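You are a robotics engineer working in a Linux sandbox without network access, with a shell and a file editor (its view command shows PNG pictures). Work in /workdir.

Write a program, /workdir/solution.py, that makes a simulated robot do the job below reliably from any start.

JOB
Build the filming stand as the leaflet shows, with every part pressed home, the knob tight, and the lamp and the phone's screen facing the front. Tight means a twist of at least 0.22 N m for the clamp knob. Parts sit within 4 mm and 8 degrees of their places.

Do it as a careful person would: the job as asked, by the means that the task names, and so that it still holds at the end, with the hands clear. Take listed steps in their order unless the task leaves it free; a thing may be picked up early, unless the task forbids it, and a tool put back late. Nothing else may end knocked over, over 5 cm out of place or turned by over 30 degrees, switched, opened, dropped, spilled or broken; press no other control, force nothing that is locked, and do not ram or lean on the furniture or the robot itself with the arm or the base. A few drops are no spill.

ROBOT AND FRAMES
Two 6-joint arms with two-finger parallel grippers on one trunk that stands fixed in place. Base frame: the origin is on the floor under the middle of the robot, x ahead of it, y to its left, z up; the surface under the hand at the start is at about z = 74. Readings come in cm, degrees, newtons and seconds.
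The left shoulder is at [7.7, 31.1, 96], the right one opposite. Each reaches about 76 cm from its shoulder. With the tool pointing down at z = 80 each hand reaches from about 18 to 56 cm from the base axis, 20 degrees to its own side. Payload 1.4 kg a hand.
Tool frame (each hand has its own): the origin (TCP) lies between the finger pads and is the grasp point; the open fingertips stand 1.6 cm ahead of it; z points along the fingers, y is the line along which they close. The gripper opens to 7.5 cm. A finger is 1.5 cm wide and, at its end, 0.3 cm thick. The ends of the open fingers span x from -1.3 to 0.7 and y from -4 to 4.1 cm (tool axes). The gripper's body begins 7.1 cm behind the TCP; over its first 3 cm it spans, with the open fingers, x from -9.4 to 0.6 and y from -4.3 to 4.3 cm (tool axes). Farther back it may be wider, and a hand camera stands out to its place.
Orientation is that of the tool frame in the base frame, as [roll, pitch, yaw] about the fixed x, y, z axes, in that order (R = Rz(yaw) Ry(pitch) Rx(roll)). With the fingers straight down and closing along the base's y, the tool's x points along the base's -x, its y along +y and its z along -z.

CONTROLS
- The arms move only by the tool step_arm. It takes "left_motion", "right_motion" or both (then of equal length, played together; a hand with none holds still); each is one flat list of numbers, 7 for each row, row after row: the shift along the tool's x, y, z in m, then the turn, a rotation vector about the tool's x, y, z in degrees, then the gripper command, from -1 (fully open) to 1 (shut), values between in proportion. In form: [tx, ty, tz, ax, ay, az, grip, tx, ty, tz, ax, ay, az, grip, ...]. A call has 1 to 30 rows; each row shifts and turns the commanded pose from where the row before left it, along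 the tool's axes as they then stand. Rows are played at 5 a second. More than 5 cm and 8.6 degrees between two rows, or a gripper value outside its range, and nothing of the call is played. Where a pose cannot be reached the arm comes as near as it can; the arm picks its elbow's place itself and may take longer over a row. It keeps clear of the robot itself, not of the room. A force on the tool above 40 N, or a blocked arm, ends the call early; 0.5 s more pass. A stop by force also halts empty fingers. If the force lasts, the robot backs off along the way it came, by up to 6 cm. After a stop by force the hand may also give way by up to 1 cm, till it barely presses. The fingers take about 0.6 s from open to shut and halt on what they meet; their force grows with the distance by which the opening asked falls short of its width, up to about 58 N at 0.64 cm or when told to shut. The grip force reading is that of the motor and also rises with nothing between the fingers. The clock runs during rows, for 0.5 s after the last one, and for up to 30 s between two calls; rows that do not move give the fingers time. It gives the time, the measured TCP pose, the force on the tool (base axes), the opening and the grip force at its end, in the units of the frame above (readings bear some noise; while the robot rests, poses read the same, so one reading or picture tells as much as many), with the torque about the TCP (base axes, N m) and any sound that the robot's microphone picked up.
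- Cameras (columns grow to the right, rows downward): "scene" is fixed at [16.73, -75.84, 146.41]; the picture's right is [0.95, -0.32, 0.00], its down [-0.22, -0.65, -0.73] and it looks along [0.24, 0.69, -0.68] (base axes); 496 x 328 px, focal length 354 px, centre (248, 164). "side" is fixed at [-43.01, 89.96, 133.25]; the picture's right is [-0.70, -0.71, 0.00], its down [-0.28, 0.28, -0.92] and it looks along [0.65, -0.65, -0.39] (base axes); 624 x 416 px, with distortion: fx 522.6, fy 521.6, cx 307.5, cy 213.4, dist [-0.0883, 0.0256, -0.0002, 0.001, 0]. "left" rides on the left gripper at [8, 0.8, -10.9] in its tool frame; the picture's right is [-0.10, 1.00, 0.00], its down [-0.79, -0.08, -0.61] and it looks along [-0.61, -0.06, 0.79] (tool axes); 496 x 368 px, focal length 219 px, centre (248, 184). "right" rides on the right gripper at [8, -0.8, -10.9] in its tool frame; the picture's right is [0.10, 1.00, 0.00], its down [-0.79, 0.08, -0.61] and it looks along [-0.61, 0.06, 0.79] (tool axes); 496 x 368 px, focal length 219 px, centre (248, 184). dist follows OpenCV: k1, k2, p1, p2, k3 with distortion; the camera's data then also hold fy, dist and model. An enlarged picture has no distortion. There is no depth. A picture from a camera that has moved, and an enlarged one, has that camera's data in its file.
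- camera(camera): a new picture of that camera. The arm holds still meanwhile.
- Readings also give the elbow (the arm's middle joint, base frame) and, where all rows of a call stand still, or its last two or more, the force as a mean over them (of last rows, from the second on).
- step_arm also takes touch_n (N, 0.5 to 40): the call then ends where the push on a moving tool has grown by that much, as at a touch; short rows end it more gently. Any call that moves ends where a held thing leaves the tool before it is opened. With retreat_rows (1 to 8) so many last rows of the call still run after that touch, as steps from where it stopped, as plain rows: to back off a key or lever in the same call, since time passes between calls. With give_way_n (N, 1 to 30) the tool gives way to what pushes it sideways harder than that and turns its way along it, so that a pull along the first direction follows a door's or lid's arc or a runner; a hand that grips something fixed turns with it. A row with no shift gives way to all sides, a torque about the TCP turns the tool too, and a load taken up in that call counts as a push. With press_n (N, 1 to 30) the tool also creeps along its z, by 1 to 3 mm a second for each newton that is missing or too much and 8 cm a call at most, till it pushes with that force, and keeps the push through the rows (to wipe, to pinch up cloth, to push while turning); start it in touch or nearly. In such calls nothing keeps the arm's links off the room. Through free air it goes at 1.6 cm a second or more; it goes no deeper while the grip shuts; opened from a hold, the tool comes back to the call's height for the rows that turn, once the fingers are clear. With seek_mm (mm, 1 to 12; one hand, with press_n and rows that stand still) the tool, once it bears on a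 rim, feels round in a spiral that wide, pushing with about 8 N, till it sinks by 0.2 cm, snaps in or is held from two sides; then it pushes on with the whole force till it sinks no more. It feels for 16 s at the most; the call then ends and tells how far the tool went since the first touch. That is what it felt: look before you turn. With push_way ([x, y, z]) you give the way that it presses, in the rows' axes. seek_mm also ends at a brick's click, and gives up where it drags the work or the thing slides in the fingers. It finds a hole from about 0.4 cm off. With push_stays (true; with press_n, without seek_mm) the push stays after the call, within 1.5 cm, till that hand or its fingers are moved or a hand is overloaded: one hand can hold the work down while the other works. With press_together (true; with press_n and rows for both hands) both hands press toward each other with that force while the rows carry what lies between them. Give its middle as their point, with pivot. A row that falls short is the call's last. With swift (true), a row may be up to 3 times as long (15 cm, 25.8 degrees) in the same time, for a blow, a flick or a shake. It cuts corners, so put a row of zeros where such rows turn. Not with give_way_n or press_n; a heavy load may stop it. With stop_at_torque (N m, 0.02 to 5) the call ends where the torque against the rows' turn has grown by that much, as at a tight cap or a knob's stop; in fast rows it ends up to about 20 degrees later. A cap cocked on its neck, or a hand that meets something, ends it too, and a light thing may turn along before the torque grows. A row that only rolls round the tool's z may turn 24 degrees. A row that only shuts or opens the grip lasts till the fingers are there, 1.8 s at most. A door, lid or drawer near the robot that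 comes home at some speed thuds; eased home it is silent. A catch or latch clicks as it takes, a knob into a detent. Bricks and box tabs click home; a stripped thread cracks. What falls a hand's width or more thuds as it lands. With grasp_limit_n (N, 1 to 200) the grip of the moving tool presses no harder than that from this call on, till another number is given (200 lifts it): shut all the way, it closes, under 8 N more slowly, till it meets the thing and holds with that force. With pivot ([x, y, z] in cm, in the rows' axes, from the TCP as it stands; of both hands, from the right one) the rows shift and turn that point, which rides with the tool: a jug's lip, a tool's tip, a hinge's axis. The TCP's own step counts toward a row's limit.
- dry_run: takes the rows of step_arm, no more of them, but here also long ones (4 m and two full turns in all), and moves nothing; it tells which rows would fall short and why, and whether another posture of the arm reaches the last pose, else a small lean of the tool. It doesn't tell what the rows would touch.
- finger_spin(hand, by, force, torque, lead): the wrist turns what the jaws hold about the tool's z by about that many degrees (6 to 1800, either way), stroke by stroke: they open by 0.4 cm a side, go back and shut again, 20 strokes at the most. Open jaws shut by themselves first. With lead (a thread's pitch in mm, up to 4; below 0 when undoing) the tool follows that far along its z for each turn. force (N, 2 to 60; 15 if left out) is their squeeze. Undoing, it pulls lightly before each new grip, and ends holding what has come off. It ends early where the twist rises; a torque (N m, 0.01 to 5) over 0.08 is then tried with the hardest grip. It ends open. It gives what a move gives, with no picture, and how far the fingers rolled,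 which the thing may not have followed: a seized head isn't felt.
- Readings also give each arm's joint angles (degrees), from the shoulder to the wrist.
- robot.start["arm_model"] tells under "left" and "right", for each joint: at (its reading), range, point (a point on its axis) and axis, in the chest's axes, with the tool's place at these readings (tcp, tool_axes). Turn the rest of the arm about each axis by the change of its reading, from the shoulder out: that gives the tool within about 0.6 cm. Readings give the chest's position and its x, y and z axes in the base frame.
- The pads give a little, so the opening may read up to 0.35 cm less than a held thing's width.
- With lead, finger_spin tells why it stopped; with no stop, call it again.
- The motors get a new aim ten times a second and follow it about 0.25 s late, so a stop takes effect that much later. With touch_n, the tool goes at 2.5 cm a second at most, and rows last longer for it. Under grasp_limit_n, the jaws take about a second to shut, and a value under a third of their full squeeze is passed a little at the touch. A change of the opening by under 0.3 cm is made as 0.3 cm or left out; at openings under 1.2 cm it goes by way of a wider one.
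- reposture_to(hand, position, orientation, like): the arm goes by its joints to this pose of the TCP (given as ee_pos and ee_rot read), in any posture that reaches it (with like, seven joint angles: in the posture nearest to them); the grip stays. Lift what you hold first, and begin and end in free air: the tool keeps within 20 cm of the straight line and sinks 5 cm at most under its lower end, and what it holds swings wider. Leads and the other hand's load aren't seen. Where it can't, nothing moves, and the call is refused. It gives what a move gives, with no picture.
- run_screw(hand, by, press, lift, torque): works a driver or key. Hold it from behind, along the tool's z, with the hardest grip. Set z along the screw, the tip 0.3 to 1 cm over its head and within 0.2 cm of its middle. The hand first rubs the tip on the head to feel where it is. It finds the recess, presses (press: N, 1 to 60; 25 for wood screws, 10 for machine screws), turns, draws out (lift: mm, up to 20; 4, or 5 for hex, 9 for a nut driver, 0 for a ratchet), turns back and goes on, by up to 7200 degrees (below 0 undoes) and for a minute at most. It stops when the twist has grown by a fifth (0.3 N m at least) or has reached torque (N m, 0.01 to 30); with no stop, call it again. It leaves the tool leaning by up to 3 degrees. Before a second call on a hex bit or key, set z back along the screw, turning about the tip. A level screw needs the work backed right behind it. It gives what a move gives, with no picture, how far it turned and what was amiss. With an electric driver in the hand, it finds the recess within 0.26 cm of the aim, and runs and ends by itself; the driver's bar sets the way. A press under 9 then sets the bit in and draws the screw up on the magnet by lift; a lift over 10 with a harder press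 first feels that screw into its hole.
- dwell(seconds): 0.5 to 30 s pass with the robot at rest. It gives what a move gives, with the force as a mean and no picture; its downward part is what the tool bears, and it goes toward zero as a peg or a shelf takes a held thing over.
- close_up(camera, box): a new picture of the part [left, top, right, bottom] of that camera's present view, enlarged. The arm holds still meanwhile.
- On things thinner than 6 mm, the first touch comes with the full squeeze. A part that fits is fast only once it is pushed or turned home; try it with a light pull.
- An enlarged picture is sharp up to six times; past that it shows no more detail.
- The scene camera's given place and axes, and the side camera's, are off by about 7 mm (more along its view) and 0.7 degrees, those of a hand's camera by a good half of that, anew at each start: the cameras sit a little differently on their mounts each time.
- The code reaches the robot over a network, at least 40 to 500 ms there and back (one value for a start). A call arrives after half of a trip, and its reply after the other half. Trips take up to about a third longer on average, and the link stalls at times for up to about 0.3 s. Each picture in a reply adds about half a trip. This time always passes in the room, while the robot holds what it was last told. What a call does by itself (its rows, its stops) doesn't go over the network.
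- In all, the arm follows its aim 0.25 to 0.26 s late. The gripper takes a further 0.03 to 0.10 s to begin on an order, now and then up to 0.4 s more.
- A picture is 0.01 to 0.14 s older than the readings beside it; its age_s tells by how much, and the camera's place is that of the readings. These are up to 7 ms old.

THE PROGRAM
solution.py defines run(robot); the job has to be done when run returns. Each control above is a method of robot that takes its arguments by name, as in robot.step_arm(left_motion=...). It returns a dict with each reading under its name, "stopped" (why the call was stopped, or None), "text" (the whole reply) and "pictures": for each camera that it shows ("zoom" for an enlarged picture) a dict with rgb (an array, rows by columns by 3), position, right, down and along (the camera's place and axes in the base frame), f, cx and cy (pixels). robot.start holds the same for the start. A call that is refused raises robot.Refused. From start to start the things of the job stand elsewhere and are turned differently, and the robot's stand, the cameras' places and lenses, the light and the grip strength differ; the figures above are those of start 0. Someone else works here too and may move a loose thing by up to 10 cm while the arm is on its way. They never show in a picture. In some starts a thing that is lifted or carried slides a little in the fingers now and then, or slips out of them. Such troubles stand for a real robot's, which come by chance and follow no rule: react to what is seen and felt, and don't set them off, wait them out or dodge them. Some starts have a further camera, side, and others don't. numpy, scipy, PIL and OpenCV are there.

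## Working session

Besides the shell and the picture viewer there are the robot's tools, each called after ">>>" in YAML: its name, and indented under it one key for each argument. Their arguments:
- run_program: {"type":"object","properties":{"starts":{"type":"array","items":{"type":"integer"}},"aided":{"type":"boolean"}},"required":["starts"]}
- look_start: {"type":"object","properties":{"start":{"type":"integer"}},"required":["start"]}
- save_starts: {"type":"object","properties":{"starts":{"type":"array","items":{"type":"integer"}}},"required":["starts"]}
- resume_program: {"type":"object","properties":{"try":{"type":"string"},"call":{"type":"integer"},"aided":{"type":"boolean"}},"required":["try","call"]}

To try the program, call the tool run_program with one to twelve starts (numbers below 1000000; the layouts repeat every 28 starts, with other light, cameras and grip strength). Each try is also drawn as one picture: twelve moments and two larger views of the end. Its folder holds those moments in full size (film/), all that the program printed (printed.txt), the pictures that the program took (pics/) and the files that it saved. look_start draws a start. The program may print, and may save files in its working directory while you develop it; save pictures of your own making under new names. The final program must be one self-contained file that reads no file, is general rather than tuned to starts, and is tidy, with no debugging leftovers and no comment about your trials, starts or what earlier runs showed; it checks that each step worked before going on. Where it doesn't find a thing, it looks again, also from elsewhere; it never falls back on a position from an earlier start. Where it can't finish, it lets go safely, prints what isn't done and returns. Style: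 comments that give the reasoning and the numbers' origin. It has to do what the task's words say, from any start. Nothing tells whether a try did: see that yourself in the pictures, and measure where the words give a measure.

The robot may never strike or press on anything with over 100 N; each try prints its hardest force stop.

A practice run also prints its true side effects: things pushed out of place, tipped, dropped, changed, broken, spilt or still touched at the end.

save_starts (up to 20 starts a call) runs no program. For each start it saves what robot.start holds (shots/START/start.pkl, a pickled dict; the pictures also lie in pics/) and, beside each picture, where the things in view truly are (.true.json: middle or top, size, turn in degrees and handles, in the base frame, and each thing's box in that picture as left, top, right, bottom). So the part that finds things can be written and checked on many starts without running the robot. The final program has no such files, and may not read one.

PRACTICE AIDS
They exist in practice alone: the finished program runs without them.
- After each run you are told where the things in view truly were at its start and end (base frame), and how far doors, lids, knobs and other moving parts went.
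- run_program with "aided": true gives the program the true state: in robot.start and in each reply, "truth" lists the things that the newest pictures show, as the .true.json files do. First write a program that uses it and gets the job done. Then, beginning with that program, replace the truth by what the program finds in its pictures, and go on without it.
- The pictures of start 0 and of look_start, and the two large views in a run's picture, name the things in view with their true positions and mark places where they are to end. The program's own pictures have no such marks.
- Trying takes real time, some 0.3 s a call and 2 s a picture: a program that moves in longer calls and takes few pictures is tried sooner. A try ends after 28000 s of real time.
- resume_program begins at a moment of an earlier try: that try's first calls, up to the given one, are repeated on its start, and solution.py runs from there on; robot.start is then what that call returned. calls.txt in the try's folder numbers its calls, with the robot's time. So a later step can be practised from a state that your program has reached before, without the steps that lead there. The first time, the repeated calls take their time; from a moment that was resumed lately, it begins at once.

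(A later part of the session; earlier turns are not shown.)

```bash
cd /workdir && cat src/f_arm.py src/g_bench.py
```

```text
from e_belief import *

# --------------------------------------------------------------------------------------
# One arm. Its joints are springs with dry friction, so it is commanded joint by joint: a
# moving joint is led by its friction, and a force is asked for as a stretch of the springs.
# The figures are per joint, measured by moving the arm to and fro and pressing on the table.
# --------------------------------------------------------------------------------------
FRICTION = np.array([0.38, 0.38, 0.38, 0.6, 0.62, 0.6])  # degrees of stretch at which an unloaded joint slips
STIFFNESS = np.radians([80, 80, 80, 10, 10, 10])         # N m for each degree of stretch
FLEX = np.array([0, 0.05, 0.02, 0.5, 0.7, 0.45])         # unread degrees for each N m of load
BACKLASH = np.array([0.16, 0.06, 0.02, 0.045, 0.05, 0.04])
WOBBLE = np.eye(6) * 0.1 ** 2                            # what these leave unexplained
WIDEST = 7.5


class Trouble(Exception):
    """A step did not go as planned."""


def camera_pose(picture):
    u, _, v = np.linalg.svd(np.array([picture["right"], picture["down"], picture["along"]]).T)
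    return pose(u @ v, picture["position"])


class Arm:
    """Also the frame of its tool. Joint angles are always those that the motors read."""

    def __init__(self, robot, side, room):
        self.robot, self.side, self.belief = robot, side, room.belief
        self.offsets = self.belief.add(np.diag([0.4, 0.5, 0.5, 2.5, 1.0, 1.8]) ** 2)
        self.flex = self.belief.add(np.diag(0.3 * FLEX + 0.01) ** 2)
        self.wobble = self.belief.add(WOBBLE)
        self.root = Frame(room, shift(*foot(side)), spread(1.0, 0.3, 0.4, 0.4, 0.7, 0.1))
        self.load, self.opening, self.slack, self.heard = None, WIDEST, np.zeros(6), []
        self.q = inverse(self._read_pose(robot.start), side)
        self.take(robot.start)
        self.mount = inv(self._read_pose(robot.start)) @ camera_pose(robot.start["pictures"][side])
        self.eye = Frame(self, self.mount, spread(0.4, 0.3, 0.45, 0.3, 0.3, 0.3))
        self.aim = None  # the commanded joint angles, while they are known

    # ---- where the arm truly is

    def _weight(self, q):
        return gravity_torques(chain(q, self.side), self.load.kind.mass if self.load else 0.0)

    def _error(self, q):
        x = self.belief.x
        return x[self.offsets] + x[self.wobble] + (FLEX + x[self.flex]) * self._weight(q) - self.slack

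    def frames(self, q):
        return self.root.T @ shift(*-foot(self.side)) @ chain(q + self._error(q), self.side)

    def joints(self, T, rough=False):
        """The readings at which the tool truly has this pose (or each of many)."""
        q = inverse(shift(*foot(self.side)) @ inv(self.root.T) @ T, self.side)
        return q - (self.belief.x[self.offsets] if rough else self._error(q))

    @property
    def T(self):
        key = self.q.tobytes(), self.slack.tobytes(), self.belief.x[:self.root.slot.stop].tobytes(), self.load
        if getattr(self, "_key", None) != key:
            self._key, self._frames = key, self.frames(self.q)
        return self._frames[6]

    def jacobian(self, point):
        H, J = self.root.jacobian(point), joint_twists(self.frames(self.q), point)
        H[:, self.offsets], H[:, self.wobble], H[:, self.flex] = J, J, J * self._weight(self.q)
        return H

    # ---- readings

    def _read_pose(self, reply):
        return euler_pose(reply[self.side + "_ee_pos"], reply[self.side + "_ee_rot"])

    def take(self, reply, way=()):
        self.reply, self.width = reply, reply[self.side + "_width"]
        if "heard" in reply:
            self.heard.append(str(reply["heard"]))
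        self.moved_to(self._read_pose(reply), way)

    def moved_to(self, read_pose, way=()):
        """Note new readings; the way there tells on which side of its backlash each joint lies."""
        q = inverse(read_pose, self.side)
        self.slack = np.clip(self.slack + q - self.q, -BACKLASH, BACKLASH)
        for passed in way:
            self.slack = np.where(np.abs(q - passed) > 0.8, BACKLASH * np.sign(q - passed), self.slack)
        self.belief.fade(self.wobble, math.exp(-norm(q - self.q) / 40), WOBBLE)
        self.q = q

    # ---- commands

    def resync(self):
        """Make the command known again, and free of any push, by commanding the pose that is read."""
        T = forward(self.rest(self.q), self.side)
        try:
            self.take(self.robot.reposture_to(hand=self.side, position=T[:3, 3].tolist(), orientation=euler_angles(T).tolist()))
            self.aim = inverse(T, self.side)
        except self.robot.Refused:
            self.aim = self.rest(self.q)

    def rest(self, q, force=(0, 0, 0)):
        """The command under which the arm stays at q, bears its load and exerts a force at the TCP."""
        frames = chain(q, self.side)
        weight = 9.81 * self.load.kind.mass if self.load else 0.0
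        return q + torques(frames, frames[..., 6, :3, 3], np.asarray(force) + weight * Z) / STIFFNESS

    def friction(self, q):
        """The stretch that keeps each joint sliding; it grows by an eighth of the joint's load."""
        return FRICTION + np.abs(self._weight(q)) / 8 / STIFFNESS

    def play(self, aims, **options):
        """Command these joint angles, one row each. False if the robot stopped short."""
        if self.aim is None:
            self.resync()
        poses = forward(np.vstack([self.aim, aims]), self.side)
        steps = []
        for A, B in zip(poses, poses[1:]):
            far, angle = apart(A, B)
            between_rows = slide(A, B, max(1, math.ceil(max(far / 4.8, angle / 8.3))))
            steps += list(inv(between_rows[:-1]) @ between_rows[1:])
        grip = 1 - 2 * self.opening / WIDEST
        rows = [[*D[:3, 3] / 100, *np.degrees(rotvec(D[:3, :3])), grip] for D in steps]
        way = [self.q] + list(aims[:-3])
        for first in range(0, len(rows), 30):
            reply = self.robot.step_arm(**{self.side + "_motion": np.ravel(rows[first:first + 30]).tolist()}, **options)
            self.take(reply, way if first + 30 >= len(rows) else ())
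            if reply["stopped"] or any("out of reach" in key for key in reply):
                self.aim = self.q if "now the measured one" in str(reply["stopped"]) else None
                return False
        self.aim = None if "press_n" in options else np.array(aims[-1])
        return True

    def follow(self, way, speed=1.0, force=(0, 0, 0), **options):
        """Go through joint waypoints, easing in and out; at speed 1 a row is 3.5 cm or 6 degrees."""
        way = np.vstack([self.q, way])
        poses = forward(way, self.side)
        lengths = [max(far / 3.5, angle / 6, np.abs(b - a).max() / 6) + 1e-6
                   for a, b, A, B in zip(way, way[1:], poses, poses[1:]) for far, angle in [apart(A, B)]]
        marks, stops = np.r_[0, np.cumsum(lengths)], [0.0]
        while stops[-1] < marks[-1]:
            done = stops[-1]
            stops.append(done + min(speed, 0.25 + 0.6 * done, 0.08 + 0.4 * (marks[-1] - done)))
        Q = np.array([np.interp(stops, marks, joint) for joint in way.T]).T
        # A joint is led only while it has further to go than its shortest slip.
        pace = np.diff(Q, axis=0)
        lead = self.friction(Q[1:]) * np.sign(pace) * (np.abs(pace) > 0.01) * (np.ptp(Q, axis=0) > 0.25)
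        return self.play(self.rest(Q[1:], force) + lead, **options)

    def line(self, T, speed=0.4, **options):
        """Take the tool to a pose on a straight line."""
        return self.follow(self.joints(slide(self.T, T, 1 + int(apart(self.T, T)[0]))[1:]), speed, **options)

    def settle(self, T, point, allowed, tries=6):
        """Bring the tool to a pose. allowed: the covariance of a harmless error about the point.

        A joint slips by no less than 0.3 degrees and stops some 0.12 degrees from its aim, so
        each try moves only those few joints that promise the smallest error.
        """
        weights = inv(np.linalg.cholesky(allowed))
        boost = np.zeros(6)
        for _ in range(tries + 1):
            error = weights @ lever(point - self.T[:3, 3]) @ between(self.T, T)
            if norm(error) < 1 or _ == tries:
                break
            J = weights @ joint_twists(self.frames(self.q), point)
            best = norm(error) ** 2, np.zeros(6)
            for chosen in map(np.array, itertools.product((0, 1), repeat=6)):
                step = np.linalg.solve((J * chosen).T @ (J * chosen) + 0.01 * np.eye(6), (J * chosen).T @ error)
                step = np.sign(step) * np.maximum(np.abs(step), 0.3) * chosen
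                left = norm(J @ step - error) ** 2 + ((0.12 * J * chosen) ** 2).sum()
                best = min(best, (left, step), key=lambda option: option[0])
            step, before = best[1], self.q
            if not step.any():
                break
            self.play([self.rest(self.q + step) + np.sign(step) * (self.friction(self.q) + boost)] * 2)
            boost = np.where((step != 0) & (np.abs(self.q - before) < 0.1), boost + 0.22, 0)
        return norm(error)

    def grip(self, opening, squeeze=200):
        self.opening = float(np.clip(opening, 0, WIDEST))
        return self.play([self.rest(self.q)], grasp_limit_n=squeeze)
from f_arm import *

# --------------------------------------------------------------------------------------
# The workplace as a whole: looking at things, and finding a free way among them.
# --------------------------------------------------------------------------------------
ATTITUDES = np.array([turn(Y, -outward) @ turn(X, sideways) @ turn(Z, yaw) @ turn(Y, 180) for outward in range(-30, 61, 10)
                      for sideways in range(-40, 41, 20) for yaw in range(-90, 91, 30)])


class Bench:
    def __init__(self, robot):
        self.robot, self.room, self.things = robot, Room(), []
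        self.belief, self.reserved, self.unseen = self.room.belief, [], []
        self.arms = {side: Arm(robot, side, self.room) for side in SIDES}
        self.lenses = robot.start["pictures"]
        self.eyes = {name: self.arms[name].eye if name in SIDES else
                     Frame(self.room, camera_pose(picture), spread(0.8, 0.8, 0.8, 0.6, 0.6, 0.6))
                     for name, picture in self.lenses.items()}

    def add(self, kind, T, cov):
        self.things.append(Thing(kind, self.room, T, cov))
        return self.things[-1]

    @property
    def board(self):
        return next(t for t in self.things if t.kind is WORK_BOARD)

    def all(self, kind):
        return [t for t in self.things if t.kind is kind]

    def standing(self):
        return [t for t in self.things if not isinstance(t.parent, Arm)]

    def on_table(self, points):
        """Roughly: the table goes on for 20 cm round the board, but for 4 cm only at the robot's side."""
        if not self.all(WORK_BOARD):
            return (np.abs(points[..., :2] - (48, 0)) < (34, 68)).all(-1)
        return (np.abs(apply(inv(self.board.T), points)[..., :2] - (0, 5)) < (62, 30)).all(-1)

    def other(self, arm):
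        return next(a for a in self.arms.values() if a is not arm)

    # ---- looking

    def view(self, name, picture):
        """Wrap a picture with its camera and with what the robot hides in it."""
        arm = self.arms.get(name)
        if arm:
            arm.moved_to(camera_pose(picture) @ inv(arm.mount))
        covers = [(hand_outline(round(a.width, 1), a is not arm), inv(self.eyes[name].T) @ a.T) for a in self.arms.values()]
        balls = [ball for a in self.arms.values() if a is not arm
                 for ball in zip(arm_balls(a.frames(a.q))[:LINK_BALLS], BALL_RADII)]
        view = View(picture, self.eyes[name].T, covers, balls)
        view.eye = self.eyes[name]
        return view

    def picture(self, name, points=None, margin=1.0):
        """A new picture, enlarged round some points with a margin in cm."""
        lens = View(self.lenses[name], self.eyes[name].T)
        if points is None:
            half, middle = lens.size / 2, lens.size / 2
        else:
            pixels = np.clip(lens.project(points), 0, lens.size)
            near = max(np.linalg.norm(points - lens.camera[:3, 3], axis=1).min(), 5)
            half = np.ptp(pixels, axis=0) / 2 + margin * lens.f / near
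            # An enlarged picture is sharp up to six times.
            half = lens.size / 2 * np.clip((half / (lens.size / 2)).max(), 1 / 6, 1)
            middle = np.clip((pixels.min(0) + pixels.max(0)) / 2, half, lens.size - half)
        corners = [int(round(v)) for v in (*(middle - half), *(middle + half))]
        return self.view(name, self.robot.close_up(camera=name, box=corners)["pictures"]["zoom"])

    def keep(self, view):
        """Pin a view's camera to the room, so that the view stays of use after the arm has moved on."""
        view.eye = Frame(view.eye, np.eye(4), np.zeros((6, 6)))
        view.eye.hand_to(self.room)
        return view

    def hiders(self, *but):
        return [(t.kind.body, t.T) for t in self.things if t not in but and t.kind is not WORK_BOARD]

    def observe(self, view, thing, least=0.35, jump=None):
        """Fit a thing in a view and, if enough of its edges are there, believe it. Returns the fit.

        jump: the covariance of a slip or a push that the thing may or may not have had.
        """
        T, view.camera = thing.T, view.eye.T
        H = thing.jacobian(T[:3, 3]) - view.eye.jacobian(T[:3, 3])
        # However sharp the picture, the shapes and the lens are true to 0.15 mm across, 0.4 % in range.
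        sight = thing.middle - view.camera[:3, 3]
        floor = spread(0.015, 0.015, 0.015, 0.15, 0.15, 0.15)
        floor[:3, :3] += 0.004 ** 2 * np.outer(sight, sight)
        prior = self.belief.covariance(H) + floor
        others = [(t.kind.shape, t.T) for t in self.things if t is not thing and t.kind is not WORK_BOARD]
        result = fit([view], [(thing.kind.shape, np.eye(4))], T, prior, others)
        if jump is not None:
            wider = prior + turned(thing.parent.T) @ jump @ turned(thing.parent.T).T
            moved = max((fit([view], [(thing.kind.shape, np.eye(4))], T, wider, others, start, wide=start is None)
                         for start in (result.T, None, None)), key=lambda option: option.support)
            change = between(T, moved.T)
            surprise = change @ inv(prior + moved.cov) @ change
            if moved.support >= least and (moved.support > result.support + 0.07 or
                                           moved.support > result.support - 0.02 and surprise > 25):
                thing.loosen(jump)
                result, prior = moved, wider
        if result.support >= least:
            self.believe(H, T, prior, result, floor)
        return result

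    def believe(self, H, T, prior, result, floor):
        self.belief.update(H, result.information, (result.information + inv(prior)) @ between(T, result.T), floor)

    def rests_like(self, thing, T):
        """A thing has come to rest with the height and the lean of this pose."""
        goal = nudge(thing.T, np.r_[0, 0, T[2, 3] - thing.T[2, 3], rotvec(swing(thing.T[:3, :3] @ T[2, :3], Z)[:3, :3])])
        information = inv(spread(1e3, 1e3, 0.02, 0.1, 0.1, 1e4))
        self.belief.update(thing.jacobian(thing.T[:3, 3]), information, information @ between(thing.T, goal), 0)

    def calibrate_eye(self, arm):
        """Find where the hand's camera truly sits, from the fingers in its picture."""
        fingers = Shape(finger(1, arm.width) + finger(-1, arm.width))
        view = self.picture(arm.side, apply(arm.T, fingers.corners[fingers.corners[:, 2] > -2]), 1.5)
        view.covers = []
        T = arm.T
        H = arm.jacobian(T[:3, 3]) - arm.eye.jacobian(T[:3, 3])
        floor = spread(0.03, 0.02, 0.05, 0.3, 0.3, 0.3)
        prior = self.belief.covariance(H) + floor
        result = fit([view], [(fingers, np.eye(4))], T, prior)
        if result.support > 0.4:
            self.believe(H, T, prior, result, floor)
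        return result

    # ---- clearance

    def obstacles(self, *but):
        return [(t.kind.body, t.T) for t in self.standing() if t not in but] + self.unseen

    def gaps(self, points, radii, obstacles, table=True):
        """For each row of balls: the least distance to the table and the obstacles, up to 4 cm."""
        gap = np.minimum((points[..., 2] - radii - TABLE).min(-1), 4.0) if table else np.full(len(points), 4.0)
        low, high = points.min(-2), points.max(-2)
        for shape, T in obstacles:
            corners = apply(T, shape.corners)
            lower, upper = corners.min(0) - 4 - radii.max(), corners.max(0) + 4 + radii.max()
            rows = np.flatnonzero(((high > lower) & (low < upper)).all(-1))
            row, ball = np.nonzero(((points[rows] > lower) & (points[rows] < upper)).all(-1))
            if len(row):
                np.minimum.at(gap, rows[row], shape.distance(apply(inv(T), points[rows[row], ball])) - radii[ball])
        return gap

    def hand_gaps(self, tools, opening, obstacles):
        return self.gaps(apply(tools, hand_points(opening)), HAND[:, 3], obstacles + [(TRUNK, np.eye(4))])

    def thing_gaps(self, kind, poses, obstacles):
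        return self.gaps(apply(poses, kind.probes), np.zeros(len(kind.probes)), obstacles)

    def arm_gaps(self, arm, frames, obstacles, other=True):
        """The links against the things and the trunk, and the whole arm against the other arm."""
        balls = arm_balls(frames)
        gap = np.minimum(self.gaps(balls[:, :LINK_BALLS], BALL_RADII[:LINK_BALLS], obstacles),
                         (TRUNK.distance(balls[:, 6:LINK_BALLS]) - BALL_RADII[6:LINK_BALLS]).min(-1) + 1)
        if other:
            theirs = arm_balls(self.other(arm).frames(self.other(arm).q))
            apart_by = np.linalg.norm(balls[:, :, None] - theirs, axis=-1) - BALL_RADII[:, None] - BALL_RADII
            gap = np.minimum(gap, apart_by.min((1, 2)) - 3)
        return gap

    def clearance(self, arm, Q, other=True):
        frames = arm.frames(Q)
        obstacles = self.obstacles() + [(t.kind.body, t.T) for t in self.things if other and t.parent is self.other(arm)]
        gap = np.minimum(self.arm_gaps(arm, frames, obstacles, other),
                         self.hand_gaps(frames[:, 6], max(arm.width, arm.opening), obstacles))
        if arm.load:
            gap = np.minimum(gap, self.thing_gaps(arm.load.kind, frames[:, 6] @ arm.load.local, obstacles))
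        return gap

    # ---- going places

    def route(self, arm, goal):
        """Joint waypoints to the goal that keep 2 cm clear, or near the ends as clear as these are."""
        ends = np.array([arm.q, goal])
        tools, end_gaps = arm.frames(ends)[:, 6], self.clearance(arm, ends)

        def lifted(end, height):
            return np.clip(arm.joints(shift(z=max(0, height - tools[end, 2, 3])) @ tools[end]), LOW + 1, HIGH - 1)

        def candidates():
            yield []
            for rise in (3, 6, 9, 13, 17, 22):
                height = tools[:, 2, 3].min() + rise
                yield [lifted(0, height), lifted(1, height)]
            for rise in (2, 5, 9):
                height = tools[:, 2, 3].max() + rise
                yield [lifted(0, height), lifted(1, height)]
            for attempt in range(120):
                up = [lifted(end, tools[end, 2, 3] + RANDOM.uniform(0, 14)) for end in (0, 1)]
                via = (up[0] + up[1]) / 2 + (RANDOM.normal(size=6) * (8, 8, 10, 15, 10, 25) - (0, 8, 5, 0, 0, 0)) * (0.4 + attempt / 70)
                yield [up[0], np.clip(via, LOW + 1, HIGH - 1), up[1]]

        best = -np.inf, None
        for vias in candidates():
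            way = np.array([arm.q, *vias, goal])
            marks = np.r_[0, np.cumsum(np.abs(np.diff(way, axis=0)) @ (0.7, 0.6, 0.6, 0.4, 0.3, 0.15) + 1e-6)]
            stops = np.linspace(0, marks[-1], 3 + int(marks[-1] / 2))
            Q = np.array([np.interp(stops, marks, joint) for joint in way.T]).T
            needed = np.minimum(2.0, np.minimum(end_gaps[0] + 0.08 * stops, end_gaps[1] + 0.08 * stops[::-1]) - 0.25)
            spare = (self.clearance(arm, Q) - needed).min()
            if spare >= 0:
                return Q[1:]
            best = max(best, (spare, Q[1:]), key=lambda option: option[0])
        if best[0] < -1.0:
            raise Trouble(f"no free way for the {arm.side} arm")
        return best[1]

    def go(self, arm, T, speed=1.0):
        goal = arm.joints(T)
        if leeway(goal) < -1:
            raise Trouble(f"out of the {arm.side} arm's reach")
        if not arm.follow(self.route(arm, goal), speed):
            raise Trouble(f"the {arm.side} arm was stopped on its way")

    def park(self, arm):
        """Out to the arm's own side, where it is in the way of neither the other arm nor the cameras."""
        T = shift(*foot(arm.side)) @ turn(Z, 85 * SIDES[arm.side]) @ shift(22, 0, 4) @ turn(Y, 180)
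        if apart(arm.T, T)[0] > 4:
            self.go(arm, T)

    def go_look(self, point, distance, arms=None, avoid=()):
        """Bring a hand's camera over a point, with a clear sight that is unlike those from the eyes to avoid."""
        options = []
        for arm in arms or self.arms.values():
            # The fingers fill the lower half of the picture, so the point goes into the upper half.
            sight = apply(arm.eye.local, distance * unit(Z - 0.38 * Y))
            tools = shift(*point) @ turn(Z, heading(point - foot(arm.side))) @ ATTITUDES @ shift(*-sight)
            Q, rays = arm.joints(tools, True), unit(apply(tools, arm.eye.local[None, :3, 3])[:, 0] - point)
            cost = 10 * (1 - rays[:, 2]) + 5 / np.maximum(leeway(Q), 1) + np.abs(Q - arm.q).max(1) / 100
            for eye in avoid:
                cost += 6 * np.clip((rays @ unit(eye - point) - 0.85) / 0.15, 0, 1)
            good = np.flatnonzero(leeway(Q) > 3)
            options += [(cost[i], arm, tools[i], rays[i]) for i in good[self.clearance(arm, Q[good], False) > 2]]
        for _, arm, T, ray in sorted(options, key=lambda option: option[0]):
            line = point + np.outer(np.arange(5, distance - 5), ray)
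            if self.gaps(line[None], np.zeros(len(line)), self.hiders())[0] > 0.7:
                self.park(self.other(arm))
                self.go(arm, T)
                return arm
        raise Trouble("no place to look from")
```

```bash
cd /workdir && cat src/h_plan.py
```

```text
from g_bench import *

# --------------------------------------------------------------------------------------
# Choosing how to take a thing up, and how to get it from there into a grasp that suits its
# goal: directly, by passing it to the other hand, or by putting it down somewhere handier.
# Costs are plain numbers: about 1 for an easy move, infinite if blocked or out of reach.
# --------------------------------------------------------------------------------------
BACK, STAND_OFF = 3.5, 9.0  # a hand comes in and leaves along its fingers from this far: at the table, at the other hand
REGRASP, PASS, PUT = 2.5, 1.5, 5.0


class Holds:
    """Tool poses in a thing's frame, each with the width that it grips and a cost."""

    def __init__(self, poses, widths, costs):
        self.poses, self.widths, self.costs = np.array(poses), np.array(widths), np.array(costs, float)

    def __getitem__(self, index):
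        return Holds(self.poses[index], self.widths[index], self.costs[index])

    def __len__(self):
        return len(self.poses)

    def costing(self, costs):
        return Holds(self.poses, self.widths, costs)

    def varied(self, count, kind):
        """Indices of the cheapest few that are unlike each other."""
        order, chosen = np.argsort(self.costs)[:np.isfinite(self.costs).sum()], []
        marks = apply(self.poses, np.array([(0, 0, 0), (0, 0, -4), (3, 0, 0)]))
        while len(order) and len(chosen) < count:
            chosen.append(order[0])
            twins = apply(kind.symmetries, marks[order[0]])
            order = order[np.linalg.norm(marks[order, None] - twins, axis=-1).max(2).min(1) > 0.9]
        return np.array(chosen, int)


@functools.lru_cache(None)
def all_holds(kind):
    """The holds at which only the pads touch a thing."""
    found = []
    for (middle, axis, width, cost), way, angle in itertools.product(kind.grips, (1, -1), range(0, 360, 5)):
        G = shift(*middle) @ swing(Y, way * axis) @ turn(Y, angle) @ shift(z=-PAD)
        points = apply(G @ np.array([shift(z=z) for z in (0.2, -1, -2.5)]), hand_points(width + 0.3))
        if (kind.body.distance(points) - HAND[:, 3]).min() > 0:
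            found.append((G, width, cost))
    return Holds(*zip(*found))


def skewed_holds(kind, T, arm):
    """Pinches at a slant to a thing's faces, within an arm's reach. Pads hold up to some 45 degrees askew."""
    count, plain = 30000, all_holds(kind)
    skews = RANDOM.uniform((-32, 0, -46), (32, 0, 46), (count, 3))
    poses = np.tile(np.eye(4), (count, 1, 1))
    poses[:, :3, :3] = rotations(np.radians(skews))
    poses[:, :3, 3] = PAD * Z + RANDOM.normal(size=(count, 3)) * (0.4, 0, 0.4)
    which = RANDOM.integers(len(plain), size=count)
    poses = plain.poses[which] @ poses @ shift(z=-PAD)
    keep = finite(strain(arm, T @ poses, 2.5))[:4000]
    poses, skews = poses[keep], skews[keep]
    # What lies between the pads sets the width. It must be nearly as wide 0.35 cm in from the fingertips.
    x, y, z = np.moveaxis(apply(inv(poses), kind.skin), -1, 0)
    low, high, inner_low, inner_high = (sign * np.where((np.abs(x) < 0.6) & (z < tip), sign * y, -99).max(1)
                                        for tip in (1.35, 1.0) for sign in (-1, 1))
    poses[:, :3, 3] += poses[:, :3, 1] * ((low + high) / 2)[:, None]
    keep = (inner_low < low + 0.22) & (inner_high > high - 0.22) & (high - low > 0.8) & (high - low < 6.6)
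    holds = Holds(poses, high - low + 0.1, 4 + np.abs(skews) @ (0.12, 0, 0.06))[keep]
    return holds[(kind.body.distance(apply(holds.poses, hand_points(holds.widths + 0.5))) - HAND[:, 3]).min(1, initial=9) > 0]


class Goal:
    """A pose in a parent frame, reached from above.

    The thing enters its parent depth above the pose, after passing over a stud of some height.
    It may be let go up to short above the pose. finish: "press", "turn" or nothing.
    """

    def __init__(self, parent, local, depth=0.0, finish=None, short=0.0, stud=0.0):
        self.parent, self.local, self.depth, self.finish = parent, local, depth, finish
        self.short, self.rise = short, depth + stud + 1.2

    @property
    def T(self):
        return self.parent.T @ self.local


class Pick:
    """An arm, its tool's pose in the thing's frame, the width there and the opening to come in with."""

    def __init__(self, cost, arm, grasp, width, opening, ease=0.0, skewed=False):
        self.cost, self.arm, self.grasp, self.width, self.opening = cost, arm, grasp, width, opening
        self.ease, self.skewed = ease, skewed


class Drop:
    """Where an arm's load is to go: a goal, the thing's turn there, and how far short it is let go."""

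    def __init__(self, cost, arm, goal, symmetry=np.eye(4), short=0.0):
        self.cost, self.arm, self.goal, self.symmetry, self.short = cost, arm, goal, symmetry, short

    @property
    def T(self):
        return self.goal.T @ self.symmetry


def slant(tools):
    return np.degrees(np.arccos(np.clip(-tools[..., 2, 2], -1, 1)))


def wrist_lever(tools):
    """How far to the side of the TCP the wrist stands."""
    return np.linalg.norm(tools[..., :2, 0] * TOOL[0] + tools[..., :2, 2] * TOOL[1], axis=-1)


def strain(arm, tools, rise=0.0, back=BACK, easy_slant=40):
    """The cost of working at each tool pose: more near the joints' limits, and more aslant."""
    room = leeway(arm.joints(tools, True))
    good = (room > 1) & (slant(tools) < 105)
    for T in (tools[good] @ shift(z=-back), shift(z=rise) @ tools[good]):
        room[good] = np.minimum(room[good], leeway(arm.joints(T, True)))
    return np.where(good & (room > 1), 5 / np.maximum(room, 1) + (slant(tools) / easy_slant) ** 2, np.inf)


def finite(costs):
    return np.flatnonzero(np.isfinite(costs))


class Planner:
    def __init__(self, bench):
        self.bench, self.arms = bench, list(bench.arms.values())

    # ---- the cost of one move, for many tool poses at once

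    def crowding(self, stations, obstacles):
        """The cost of the hand's nearness to things over some stations (tool poses, openings)."""
        gap = np.full(len(stations[0][0]), 4.0)
        for tools, openings in stations:
            left = np.flatnonzero(gap > 0.05)
            gap[left] = np.minimum(gap[left], self.bench.hand_gaps(tools[left], openings[left], obstacles))
        return np.where(gap > 0.05, 0.25 / (np.abs(gap) + 0.1), np.inf)

    def reach(self, arm, tools, rise, obstacles):
        costs = strain(arm, tools, rise)
        left = finite(costs)
        costs[left[self.bench.arm_gaps(arm, arm.frames(arm.joints(tools[left], True)), obstacles, False) < 1]] = np.inf
        return costs

    def picking(self, arm, tools, widths, obstacles):
        """The costs of taking a thing up, and the openings to come in with."""
        costs, openings = self.reach(arm, tools, 2.5, obstacles), widths.copy()
        left = finite(costs)
        tools, widths, spares = tools[left], widths[left], np.array([1.2, 0.7, 0.35])
        options = [0.4 / spare + self.crowding([(tools @ shift(z=-back), np.minimum(widths + 2 * spare, WIDEST))
                                                for back in (0, 1.5, BACK)], obstacles) for spare in spares]
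        costs[left] += np.min(options, 0) + np.where(np.isfinite(self.crowding([(tools, widths)], obstacles)), 0, np.inf)
        openings[left] = np.minimum(widths + 2 * spares[np.argmin(options, 0)], WIDEST)
        return costs, openings

    def placing(self, arm, tools, widths, goal, obstacles):
        """The costs of bringing a thing down, and how far short of its place it must be let go."""
        costs = self.reach(arm, tools, goal.rise, obstacles)
        left, extra, shorts = finite(costs), np.full(len(tools), np.inf), np.zeros(len(tools))
        for short in np.linspace(0, goal.short, 1 + math.ceil(goal.short)):
            ends = shift(z=short) @ tools[left]
            stations = [(ends @ shift(z=-back), widths[left] + 0.9) for back in (0, 1.5, BACK)]
            stations += [(shift(z=z) @ ends, widths[left]) for z in np.linspace(0, goal.rise - short, 2 + int(goal.rise / 2.5))]
            extra[left], shorts[left] = short + self.crowding(stations, obstacles), short
            left = left[np.isinf(extra[left])]
        return costs + extra, shorts

    def fitting(self, arm, kind, holds, goal, obstacles):
        """For each hold: the cost of fitting the part with it, the best of its turns, and how far short."""
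        tools = (goal.T @ kind.symmetries[:, None] @ holds.poses).reshape(-1, 4, 4)
        costs = strain(arm, tools, goal.rise) + (slant(tools) / 40) ** 2
        if goal.finish == "turn":
            costs[slant(inv(goal.T) @ tools) > 4] = np.inf
        # Of a round thing's many turns, the easiest two are enough.
        rank = costs.reshape(kind.turns, -1).argsort(0).argsort(0).ravel()
        left = finite(np.where(rank < (2 if kind.turns > 4 else 4), costs, np.inf))
        costs, shorts = np.full((2, len(tools)), np.inf)
        costs[left], shorts[left] = self.placing(arm, tools[left], np.tile(holds.widths, kind.turns)[left], goal, obstacles)
        costs += (slant(tools) / 40) ** 2 + REGRASP * ((wrist_lever(tools) > 7) & (goal.finish == "press"))
        costs, shorts = costs.reshape(kind.turns, -1), shorts.reshape(kind.turns, -1)
        # The hand's camera should have the mouth well within its picture, which is 40 degrees to either side.
        sight = np.degrees(np.arccos(unit(inv(holds.poses @ arm.mount)[:, :3, 3])[:, 2]))
        askew = np.abs(holds.poses[:, :3, 1] @ np.array([axis for _, axis, _, _ in kind.grips]).T).max(1) < 0.985
        best, rows = costs.argmin(0), np.arange(len(holds))
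        return costs[best, rows] + 3 * np.clip((sight - 25) / 10, 0, 1) + 12 * askew, kind.symmetries[best], shorts[best, rows]

    # ---- from hand to hand

    def clashing(self, gives, takes):
        """For each pair of holds: the cost of the two hands' nearness as one comes in and the other leaves."""
        gap = np.full((len(gives), len(takes)), 4.0)
        gap[gives.poses[:, :3, 2] @ takes.poses[:, :3, 2].T > 0.6] = 0
        for still, moving, table in ((gives, takes, gap), (takes, gives, gap.T)):
            for row, T, width in zip(table, still.poses, still.widths):
                for back in (0, 2, 5):
                    left = np.flatnonzero(row > 0.35)
                    points = apply(inv(T) @ moving.poses[left] @ shift(z=-back), hand_points(np.minimum(moving.widths[left] + 1.6, WIDEST)))
                    row[left] = np.minimum(row[left], self.bench.gaps(points, HAND[:, 3], [(hand_outline(round(width, 1), True), np.eye(4))], False))
        return np.where(gap > 0.35, 0.6 / np.maximum(gap, 0.35), np.inf)

    def passing(self, giver, kind, gives, takes, count):
        """Poses of a thing between the arms, and the costs of passing it there, by pose, giver's hold and taker's hold."""
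        poses = np.tile(np.eye(4), (count, 1, 1))
        turns = unit(RANDOM.normal(size=(count, 4)))
        poses[:, :3, :3] = rotations(unit(turns[:, :3]) * 2 * np.arccos(turns[:, 3:]))
        middles = RANDOM.uniform((27, -24, 84), (48, 6, 102), (count, 3))
        poses[:, :3, 3] = middles - poses[:, :3, :3] @ kind.shape.middle
        a, b = (strain(arm, poses[:, None] @ holds.poses, 0, STAND_OFF, 90)
                for arm, holds in ((giver, gives), (self.bench.other(giver), takes)))
        a += (middles[:, 2:] - 84) / 30
        keep = np.isfinite(a.min(1) + b.min(1))
        return poses[keep], a[keep, :, None] + b[keep, None] + self.clashing(gives, takes) + takes.costs + PASS

    def takes(self, arm, kind, goal, obstacles):
        """The holds in which an arm can fit a part best, in all of the part's turns if these are few."""
        holds = all_holds(kind)
        if kind.turns > 4:
            holds = holds[np.abs(holds.poses[:, 1, 1]) > 0.999]
        holds = holds.costing(holds.costs + self.fitting(arm, kind, holds, goal, obstacles)[0])
        holds = holds[holds.varied(10, kind)]
        turns = kind.symmetries[::1 + kind.turns // 12]
        return Holds((turns[:, None] @ holds.poses).reshape(-1, 4, 4), np.tile(holds.widths, len(turns)), np.tile(holds.costs, len(turns)))

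    def values(self, arm, kind, holds, goal, obstacles):
        """What it costs from each hold on to get the part fitted, by this hand or by the other."""
        values = holds.costs + self.fitting(arm, kind, holds, goal, obstacles)[0]
        if values.min(initial=np.inf) > holds.costs.min(initial=np.inf) + PASS + 4:
            some, takes = holds.varied(20, kind), self.takes(self.bench.other(arm), kind, goal, obstacles)
            if len(some) and len(takes):
                costs = self.passing(arm, kind, holds[some], takes, 900)[1].min((0, 2), initial=np.inf)
                values[some] = np.minimum(values[some], holds.costs[some] + costs)
        return values

    def meeting(self, giver, goal):
        """The best pose in which to pass the load on toward its goal, and the other hand's pick there."""
        bench, taker, kind, obstacles = self.bench, self.bench.other(giver), giver.load.kind, self.bench.obstacles()
        gives, takes = Holds([inv(giver.load.local)], [giver.width + 0.2], [0]), self.takes(taker, kind, goal, obstacles)
        if not len(takes):
            return None, None
        poses, costs = self.passing(giver, kind, gives, takes, 5000)
        j, costs = costs[:, 0].argmin(1), costs[:, 0].min(1)
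        order = np.argsort(costs)[:min(300, np.isfinite(costs).sum())]
        poses, j, costs = poses[order], j[order], costs[order]
        gap, balls = bench.thing_gaps(kind, poses, obstacles), []
        for arm, tools in ((giver, poses @ gives.poses), (taker, poses @ takes.poses[j])):
            for back in (STAND_OFF, 0):
                frames = arm.frames(arm.joints(tools @ shift(z=-back), True))
                gap = np.min([gap, bench.arm_gaps(arm, frames, obstacles, False), bench.hand_gaps(frames[:, 6], WIDEST, obstacles)], 0)
            balls.append(arm_balls(frames))
        # Leaving out the fingers, the arms have to stay as far apart as the robot itself would keep them.
        bodies = np.arange(len(BALL_RADII)) != FINGER_BALL
        apart_by = (np.linalg.norm(balls[0][:, :, None] - balls[1][:, None], axis=-1) - BALL_RADII[:, None] - BALL_RADII)[:, bodies][:, :, bodies]
        costs += np.where((gap > 2) & (apart_by.min((1, 2), initial=9) > -1), 2 / np.maximum(gap, 2), np.inf)
        if np.isinf(costs.min(initial=np.inf)):
            return None, None
        k = costs.argmin()
        return poses[k], Pick(costs[k], taker, takes.poses[j[k]], takes.widths[j[k]], min(takes.widths[j[k]] + 1.6, WIDEST))

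    # ---- whole moves

    def pick(self, thing, goal=None, obstacles=None):
        """The best way to take a thing up, with an eye to its goal; None if there is no way."""
        kind, options = thing.kind, []
        obstacles = obstacles or self.bench.obstacles(thing)
        for skewed, arm in itertools.product((False, True), self.arms):
            if skewed and any(option.ease < 7 and not option.skewed for option in options):
                break
            holds = skewed_holds(kind, thing.T, arm) if skewed else all_holds(kind)
            eases, openings = self.picking(arm, thing.T @ holds.poses, holds.widths, obstacles)
            left = finite(eases)
            left = left[np.argsort((eases + holds.costs)[left])[:150 if skewed else None]]
            costs = (eases + holds.costs)[left]
            if goal and len(left):
                values = self.values(arm, kind, holds[left].costing(costs), goal, obstacles)
                costs = np.minimum(values, costs + PUT + 8) if kind.steady else values
            options += [Pick(cost, arm, holds.poses[i], holds.widths[i], openings[i], eases[i], skewed)
                        for cost, i in zip(costs, left) if cost < np.inf]
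        return min(options, key=lambda option: option.cost, default=None)

    def direct(self, arm, goal):
        """Fitting the load as it is held now."""
        held = Holds([inv(arm.load.local)], [arm.width + 0.2], [0])
        (cost,), (symmetry,), (short,) = self.fitting(arm, arm.load.kind, held, goal, self.bench.obstacles())
        return Drop(cost, arm, goal, symmetry, short)

    def spots(self, kind, obstacles):
        """Poses on the board or just off its ends in which a thing can be put down, and costs: more where it is cramped."""
        board, count = self.bench.board.T, 5000
        poses = np.tile(board, (count, 1, 1))
        poses[:, :3, :3] = rotations(np.outer(RANDOM.uniform(0, 2 * math.pi, count), Z))
        poses[:, :3, 3] = apply(board, RANDOM.uniform((-54, -17.5, 0), (54, 17.5, 0), (count, 3)))
        poses = poses @ np.array(kind.steady)[RANDOM.integers(len(kind.steady), size=count)]
        x, y, _ = np.abs(apply(inv(board) @ poses, kind.body.corners)).T
        poses[:, 2, 3] += (BOARD - TABLE) * (x.max(0) < 42)
        poses = poses[((x.max(0) < 42) | (x.min(0) > 42.5)) & (x.max(0) < 55) & (y.max(0) < 17.5)]
        standing = [(shape, T) for shape, T in obstacles if shape is not WORK_BOARD.body] + self.bench.reserved
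        probes = kind.probes[:60]
        gaps = self.bench.gaps(apply(poses, probes), np.zeros(len(probes)), standing, False)
        return poses[gaps > 1.2], 3 / gaps[gaps > 1.2] - 0.75

    def putting(self, arm, goal=None):
        """Where to put the load down so that it can be taken up again, if there is a goal toward that."""
        bench, kind, obstacles = self.bench, arm.load.kind, self.bench.obstacles()
        grasp, spot = inv(arm.load.local), Goal(bench.room, np.eye(4), short=0.6)
        poses, costs = self.spots(kind, obstacles)
        costs += strain(arm, poses @ grasp, spot.rise) + np.linalg.norm(poses[:, :3, 3] - arm.T[:3, 3], axis=1) / 60
        order = np.argsort(costs)[:min(900, np.isfinite(costs).sum())]
        poses, costs, later = poses[order], costs[order], []
        for taker in self.arms:
            for rest in kind.steady:
                holds = all_holds(kind)
                tools = shift(60, 0, TABLE) @ rest @ holds.poses
                holds = holds.costing(holds.costs + self.crowding([(tools, np.minimum(holds.widths + 1.1, WIDEST))], []))
                holds = holds[finite(np.where(slant(tools) < 35, holds.costs, np.inf))]
                holds = holds.costing(self.values(taker, kind, holds, goal, obstacles) if goal and len(holds) else holds.costs)
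                holds = holds[holds.varied(8, kind)]
                later += [(taker, S @ G, width, cost + np.where(poses[:, 2, :3] @ rest[2, :3] > 0.99, strain(taker, poses @ S @ G, 2.5), np.inf), cost)
                          for G, width, cost in zip(holds.poses, holds.widths, holds.costs) for S in kind.symmetries[::1 + kind.turns // 6]]
        if not later or not len(poses):
            return None
        hopes = np.array([hope for _, _, _, hope, _ in later])
        order = np.argsort(costs + hopes.min(0))[:250]
        poses, costs, hopes = poses[order], costs[order], hopes[:, order]
        placing, shorts = self.placing(arm, poses @ grasp, np.full(len(poses), arm.width + 0.2), spot, obstacles)
        costs += placing + 4 * shorts
        onward, ranks = np.full(len(poses), np.inf), hopes.argsort(0).argsort(0)
        for (taker, G, width, hope, cost), hope, rank in zip(later, hopes, ranks):
            left = finite(np.where(rank < 4, costs + hope, np.inf))
            picks = self.picking(taker, poses[left] @ G, np.full(len(left), width), obstacles + bench.reserved)[0]
            onward[left] = np.minimum(onward[left], picks + cost)
        best = (costs + onward).argmin()
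        if np.isfinite(costs[best] + onward[best]):
            return Drop(onward[best] + PUT, arm, Goal(bench.room, poses[best]), short=shorts[best])

    def pressing(self, thing):
        """The grasp on a seated part that bends the soft wrist least under a push."""
        holds, options = all_holds(thing.kind), []
        for arm in self.arms:
            costs, openings = self.picking(arm, thing.T @ holds.poses, holds.widths, self.bench.obstacles(thing))
            costs += wrist_lever(thing.T @ holds.poses) / 1.5 + np.linalg.norm(apply(holds.poses, PAD * Z[None])[:, 0, :2], axis=1)
            options += [Pick(costs[i], arm, holds.poses[i], holds.widths[i], openings[i]) for i in finite(costs)]
        return min(options, key=lambda option: option.cost, default=None)

    # ---- the base

    def base_path(self, base):
        """A way to slide the base to a good site, past the blocks and past as many parts as may be.

        There it faces the robot, within 40 cm of the left arm's foot, which can then turn the knob with
        an upright hand. Returns the base's poses and the parts that have to be moved out of its way.
        """
        bench, count = self.bench, 3000
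        start = np.r_[apply(base.T, (*SOCKET, 0))[:2], heading(base.T[:, 0])]
        sites = RANDOM.uniform((33, 7, -96), (47, 24, -84), (count, 3))
        far = np.linalg.norm(sites[:, :2] - foot("left")[:2], axis=1)
        cost = ((sites[:, 0] - 38) / 5) ** 2 + ((sites[:, 1] - 13) / 4) ** 2 + ((sites[:, 2] + 90) / 6) ** 2 + 3 * np.maximum(far - 39, 0)
        sites[:, 2] += 360 * np.round((start[2] - sites[:, 2] + RANDOM.uniform(-25, 25, count)) / 360)
        vias = start + (sites - start) * RANDOM.random((count, 3)) + RANDOM.normal(size=(count, 3)) * (4, 4, 0)
        cost += (np.linalg.norm((vias - start)[:, :2], axis=1) + np.linalg.norm((sites - vias)[:, :2], axis=1)) / 15
        states = np.concatenate([np.linspace(start + 0 * vias, vias, 13), np.linspace(vias, sites, 13)[1:]]).swapaxes(0, 1)
        paths = np.tile(np.eye(4), (count * 25, 1, 1))
        paths[:, :3, :3] = rotations(np.outer(np.radians(states[..., 2]), Z))
        paths[:, :3, 3] = np.c_[states[..., :2].reshape(-1, 2), np.full(len(paths), BOARD)]
        paths = paths.reshape(count, 25, 4, 4) @ shift(*-np.array(SOCKET))
        # It may hang over the board's edge by 2 cm at the site and 4 cm on its way.
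        overhang = (np.abs(apply(inv(bench.board.T) @ paths, BASE.body.corners[:8:2])[..., :2]) - (42, 17.5)).max((2, 3))
        cost += 20 * np.maximum(overhang[:, -1] - 2, 0) + 20 * np.maximum(overhang.max(1) - max(4, overhang[0, 0]), 0)
        best = np.argsort(cost)[:400]
        paths, cost, swept = paths[best], cost[best], {}
        for thing in bench.things:
            if thing.kind not in (BASE, WORK_BOARD):
                gaps = (np.abs(apply(inv(paths) @ thing.T, thing.kind.probes[:70])[..., :2]) - (10, 7)).max(-1).min(-1)
                lack = np.maximum(np.clip(gaps[:, 0] - 0.2, 0.1, 1.2) - gaps.min(1), 2 - gaps[:, -1])
                if thing.kind.grips and thing.kind.steady:
                    swept[thing] = lack > 0
                    cost += 1.2 * swept[thing]
                else:
                    cost += 20 * np.maximum(lack, 0)
        return paths[cost.argmin()], [thing for thing in swept if swept[thing][cost.argmin()]]

    def dragging(self, base, path):
        """The grasp that takes the base furthest along a path at the least strain, and how far that is."""
        holds, obstacles, options = all_holds(BASE), self.bench.obstacles(base), []
        for arm in self.arms:
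            costs, openings = self.picking(arm, base.T @ holds.poses, holds.widths, obstacles)
            left = finite(costs)
            for i, strains in zip(left, strain(arm, path[:, None] @ holds.poses[left], 1.0).T):
                far = int(np.argmax(np.r_[strains, np.inf] > 4))
                cost = costs[i] + np.max(strains[:far], initial=0) + 3 * (far < len(path)) + 8 * (1 - far / len(path))
                options.append((Pick(cost, arm, holds.poses[i], holds.widths[i], openings[i]), far))
        for pick, far in sorted(options, key=lambda option: option[0].cost):
            if far > 1 and self.bench.hand_gaps(path[:far] @ pick.grasp, pick.width + 1.2, obstacles).min() > 0.5:
                return pick, far
        raise Trouble("no grasp to slide the base with")


def leaflet(base, placed):
    """The leaflet's steps in their order: each part's kind and its goal. placed: the parts already on."""
    yield REMOTE, Goal(base, shift(*FRAME, 1.2), 0.6, None, 0.5)
    yield COLUMN, Goal(base, shift(*SOCKET, 1.2), 2.2, "press")
    column = placed[COLUMN]
    for k, (kind, direction) in enumerate(((SHORT_ARM, 180), (LONG_ARM, 0), (MEDIUM_ARM, -90))):
        # The column has a collar up to 2.6 cm, a shaft up to 13.8 and a stud of 1.8; sleeves are 1.8 cm high, hubs 2.
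        z, squared = 2.6 + 3.8 * k, nearest(column, base.T)
        yield SLEEVE, Goal(column, squared @ shift(z=z), 13.8 - z, "press", max(0, 9 - z), 1.8)
        yield kind, Goal(column, squared @ shift(z=z + 1.8) @ turn(Z, direction), 12.0 - z, "press", max(0, 7 - z), 1.8)
    yield KNOB, Goal(column, shift(z=14.0), 1.6, "turn")
    for kind, arm, length in ((CRADLE, MEDIUM_ARM, 8.0), (LAMP, LONG_ARM, 11.5), (MICROPHONE, SHORT_ARM, 7.5)):
        facing = 90 * round(heading((inv(placed[arm].T) @ base.T)[:, 0]) / 90)
        yield kind, Goal(placed[arm], shift(length, 0, 0.6) @ turn(Z, facing), 1.4, "press")
    yield PHONE, Goal(placed[CRADLE], nearest(placed[CRADLE], base.T) @ shift(z=1.75), 1.65, "press")
    yield WINDSCREEN, Goal(placed[MICROPHONE], shift(z=2.8), 3.3, "press")


def nearest(thing, T):
    """The symmetry of a thing that turns it most like a pose."""
    return min(thing.kind.symmetries, key=lambda S: apart(thing.T @ S, T)[1])
```

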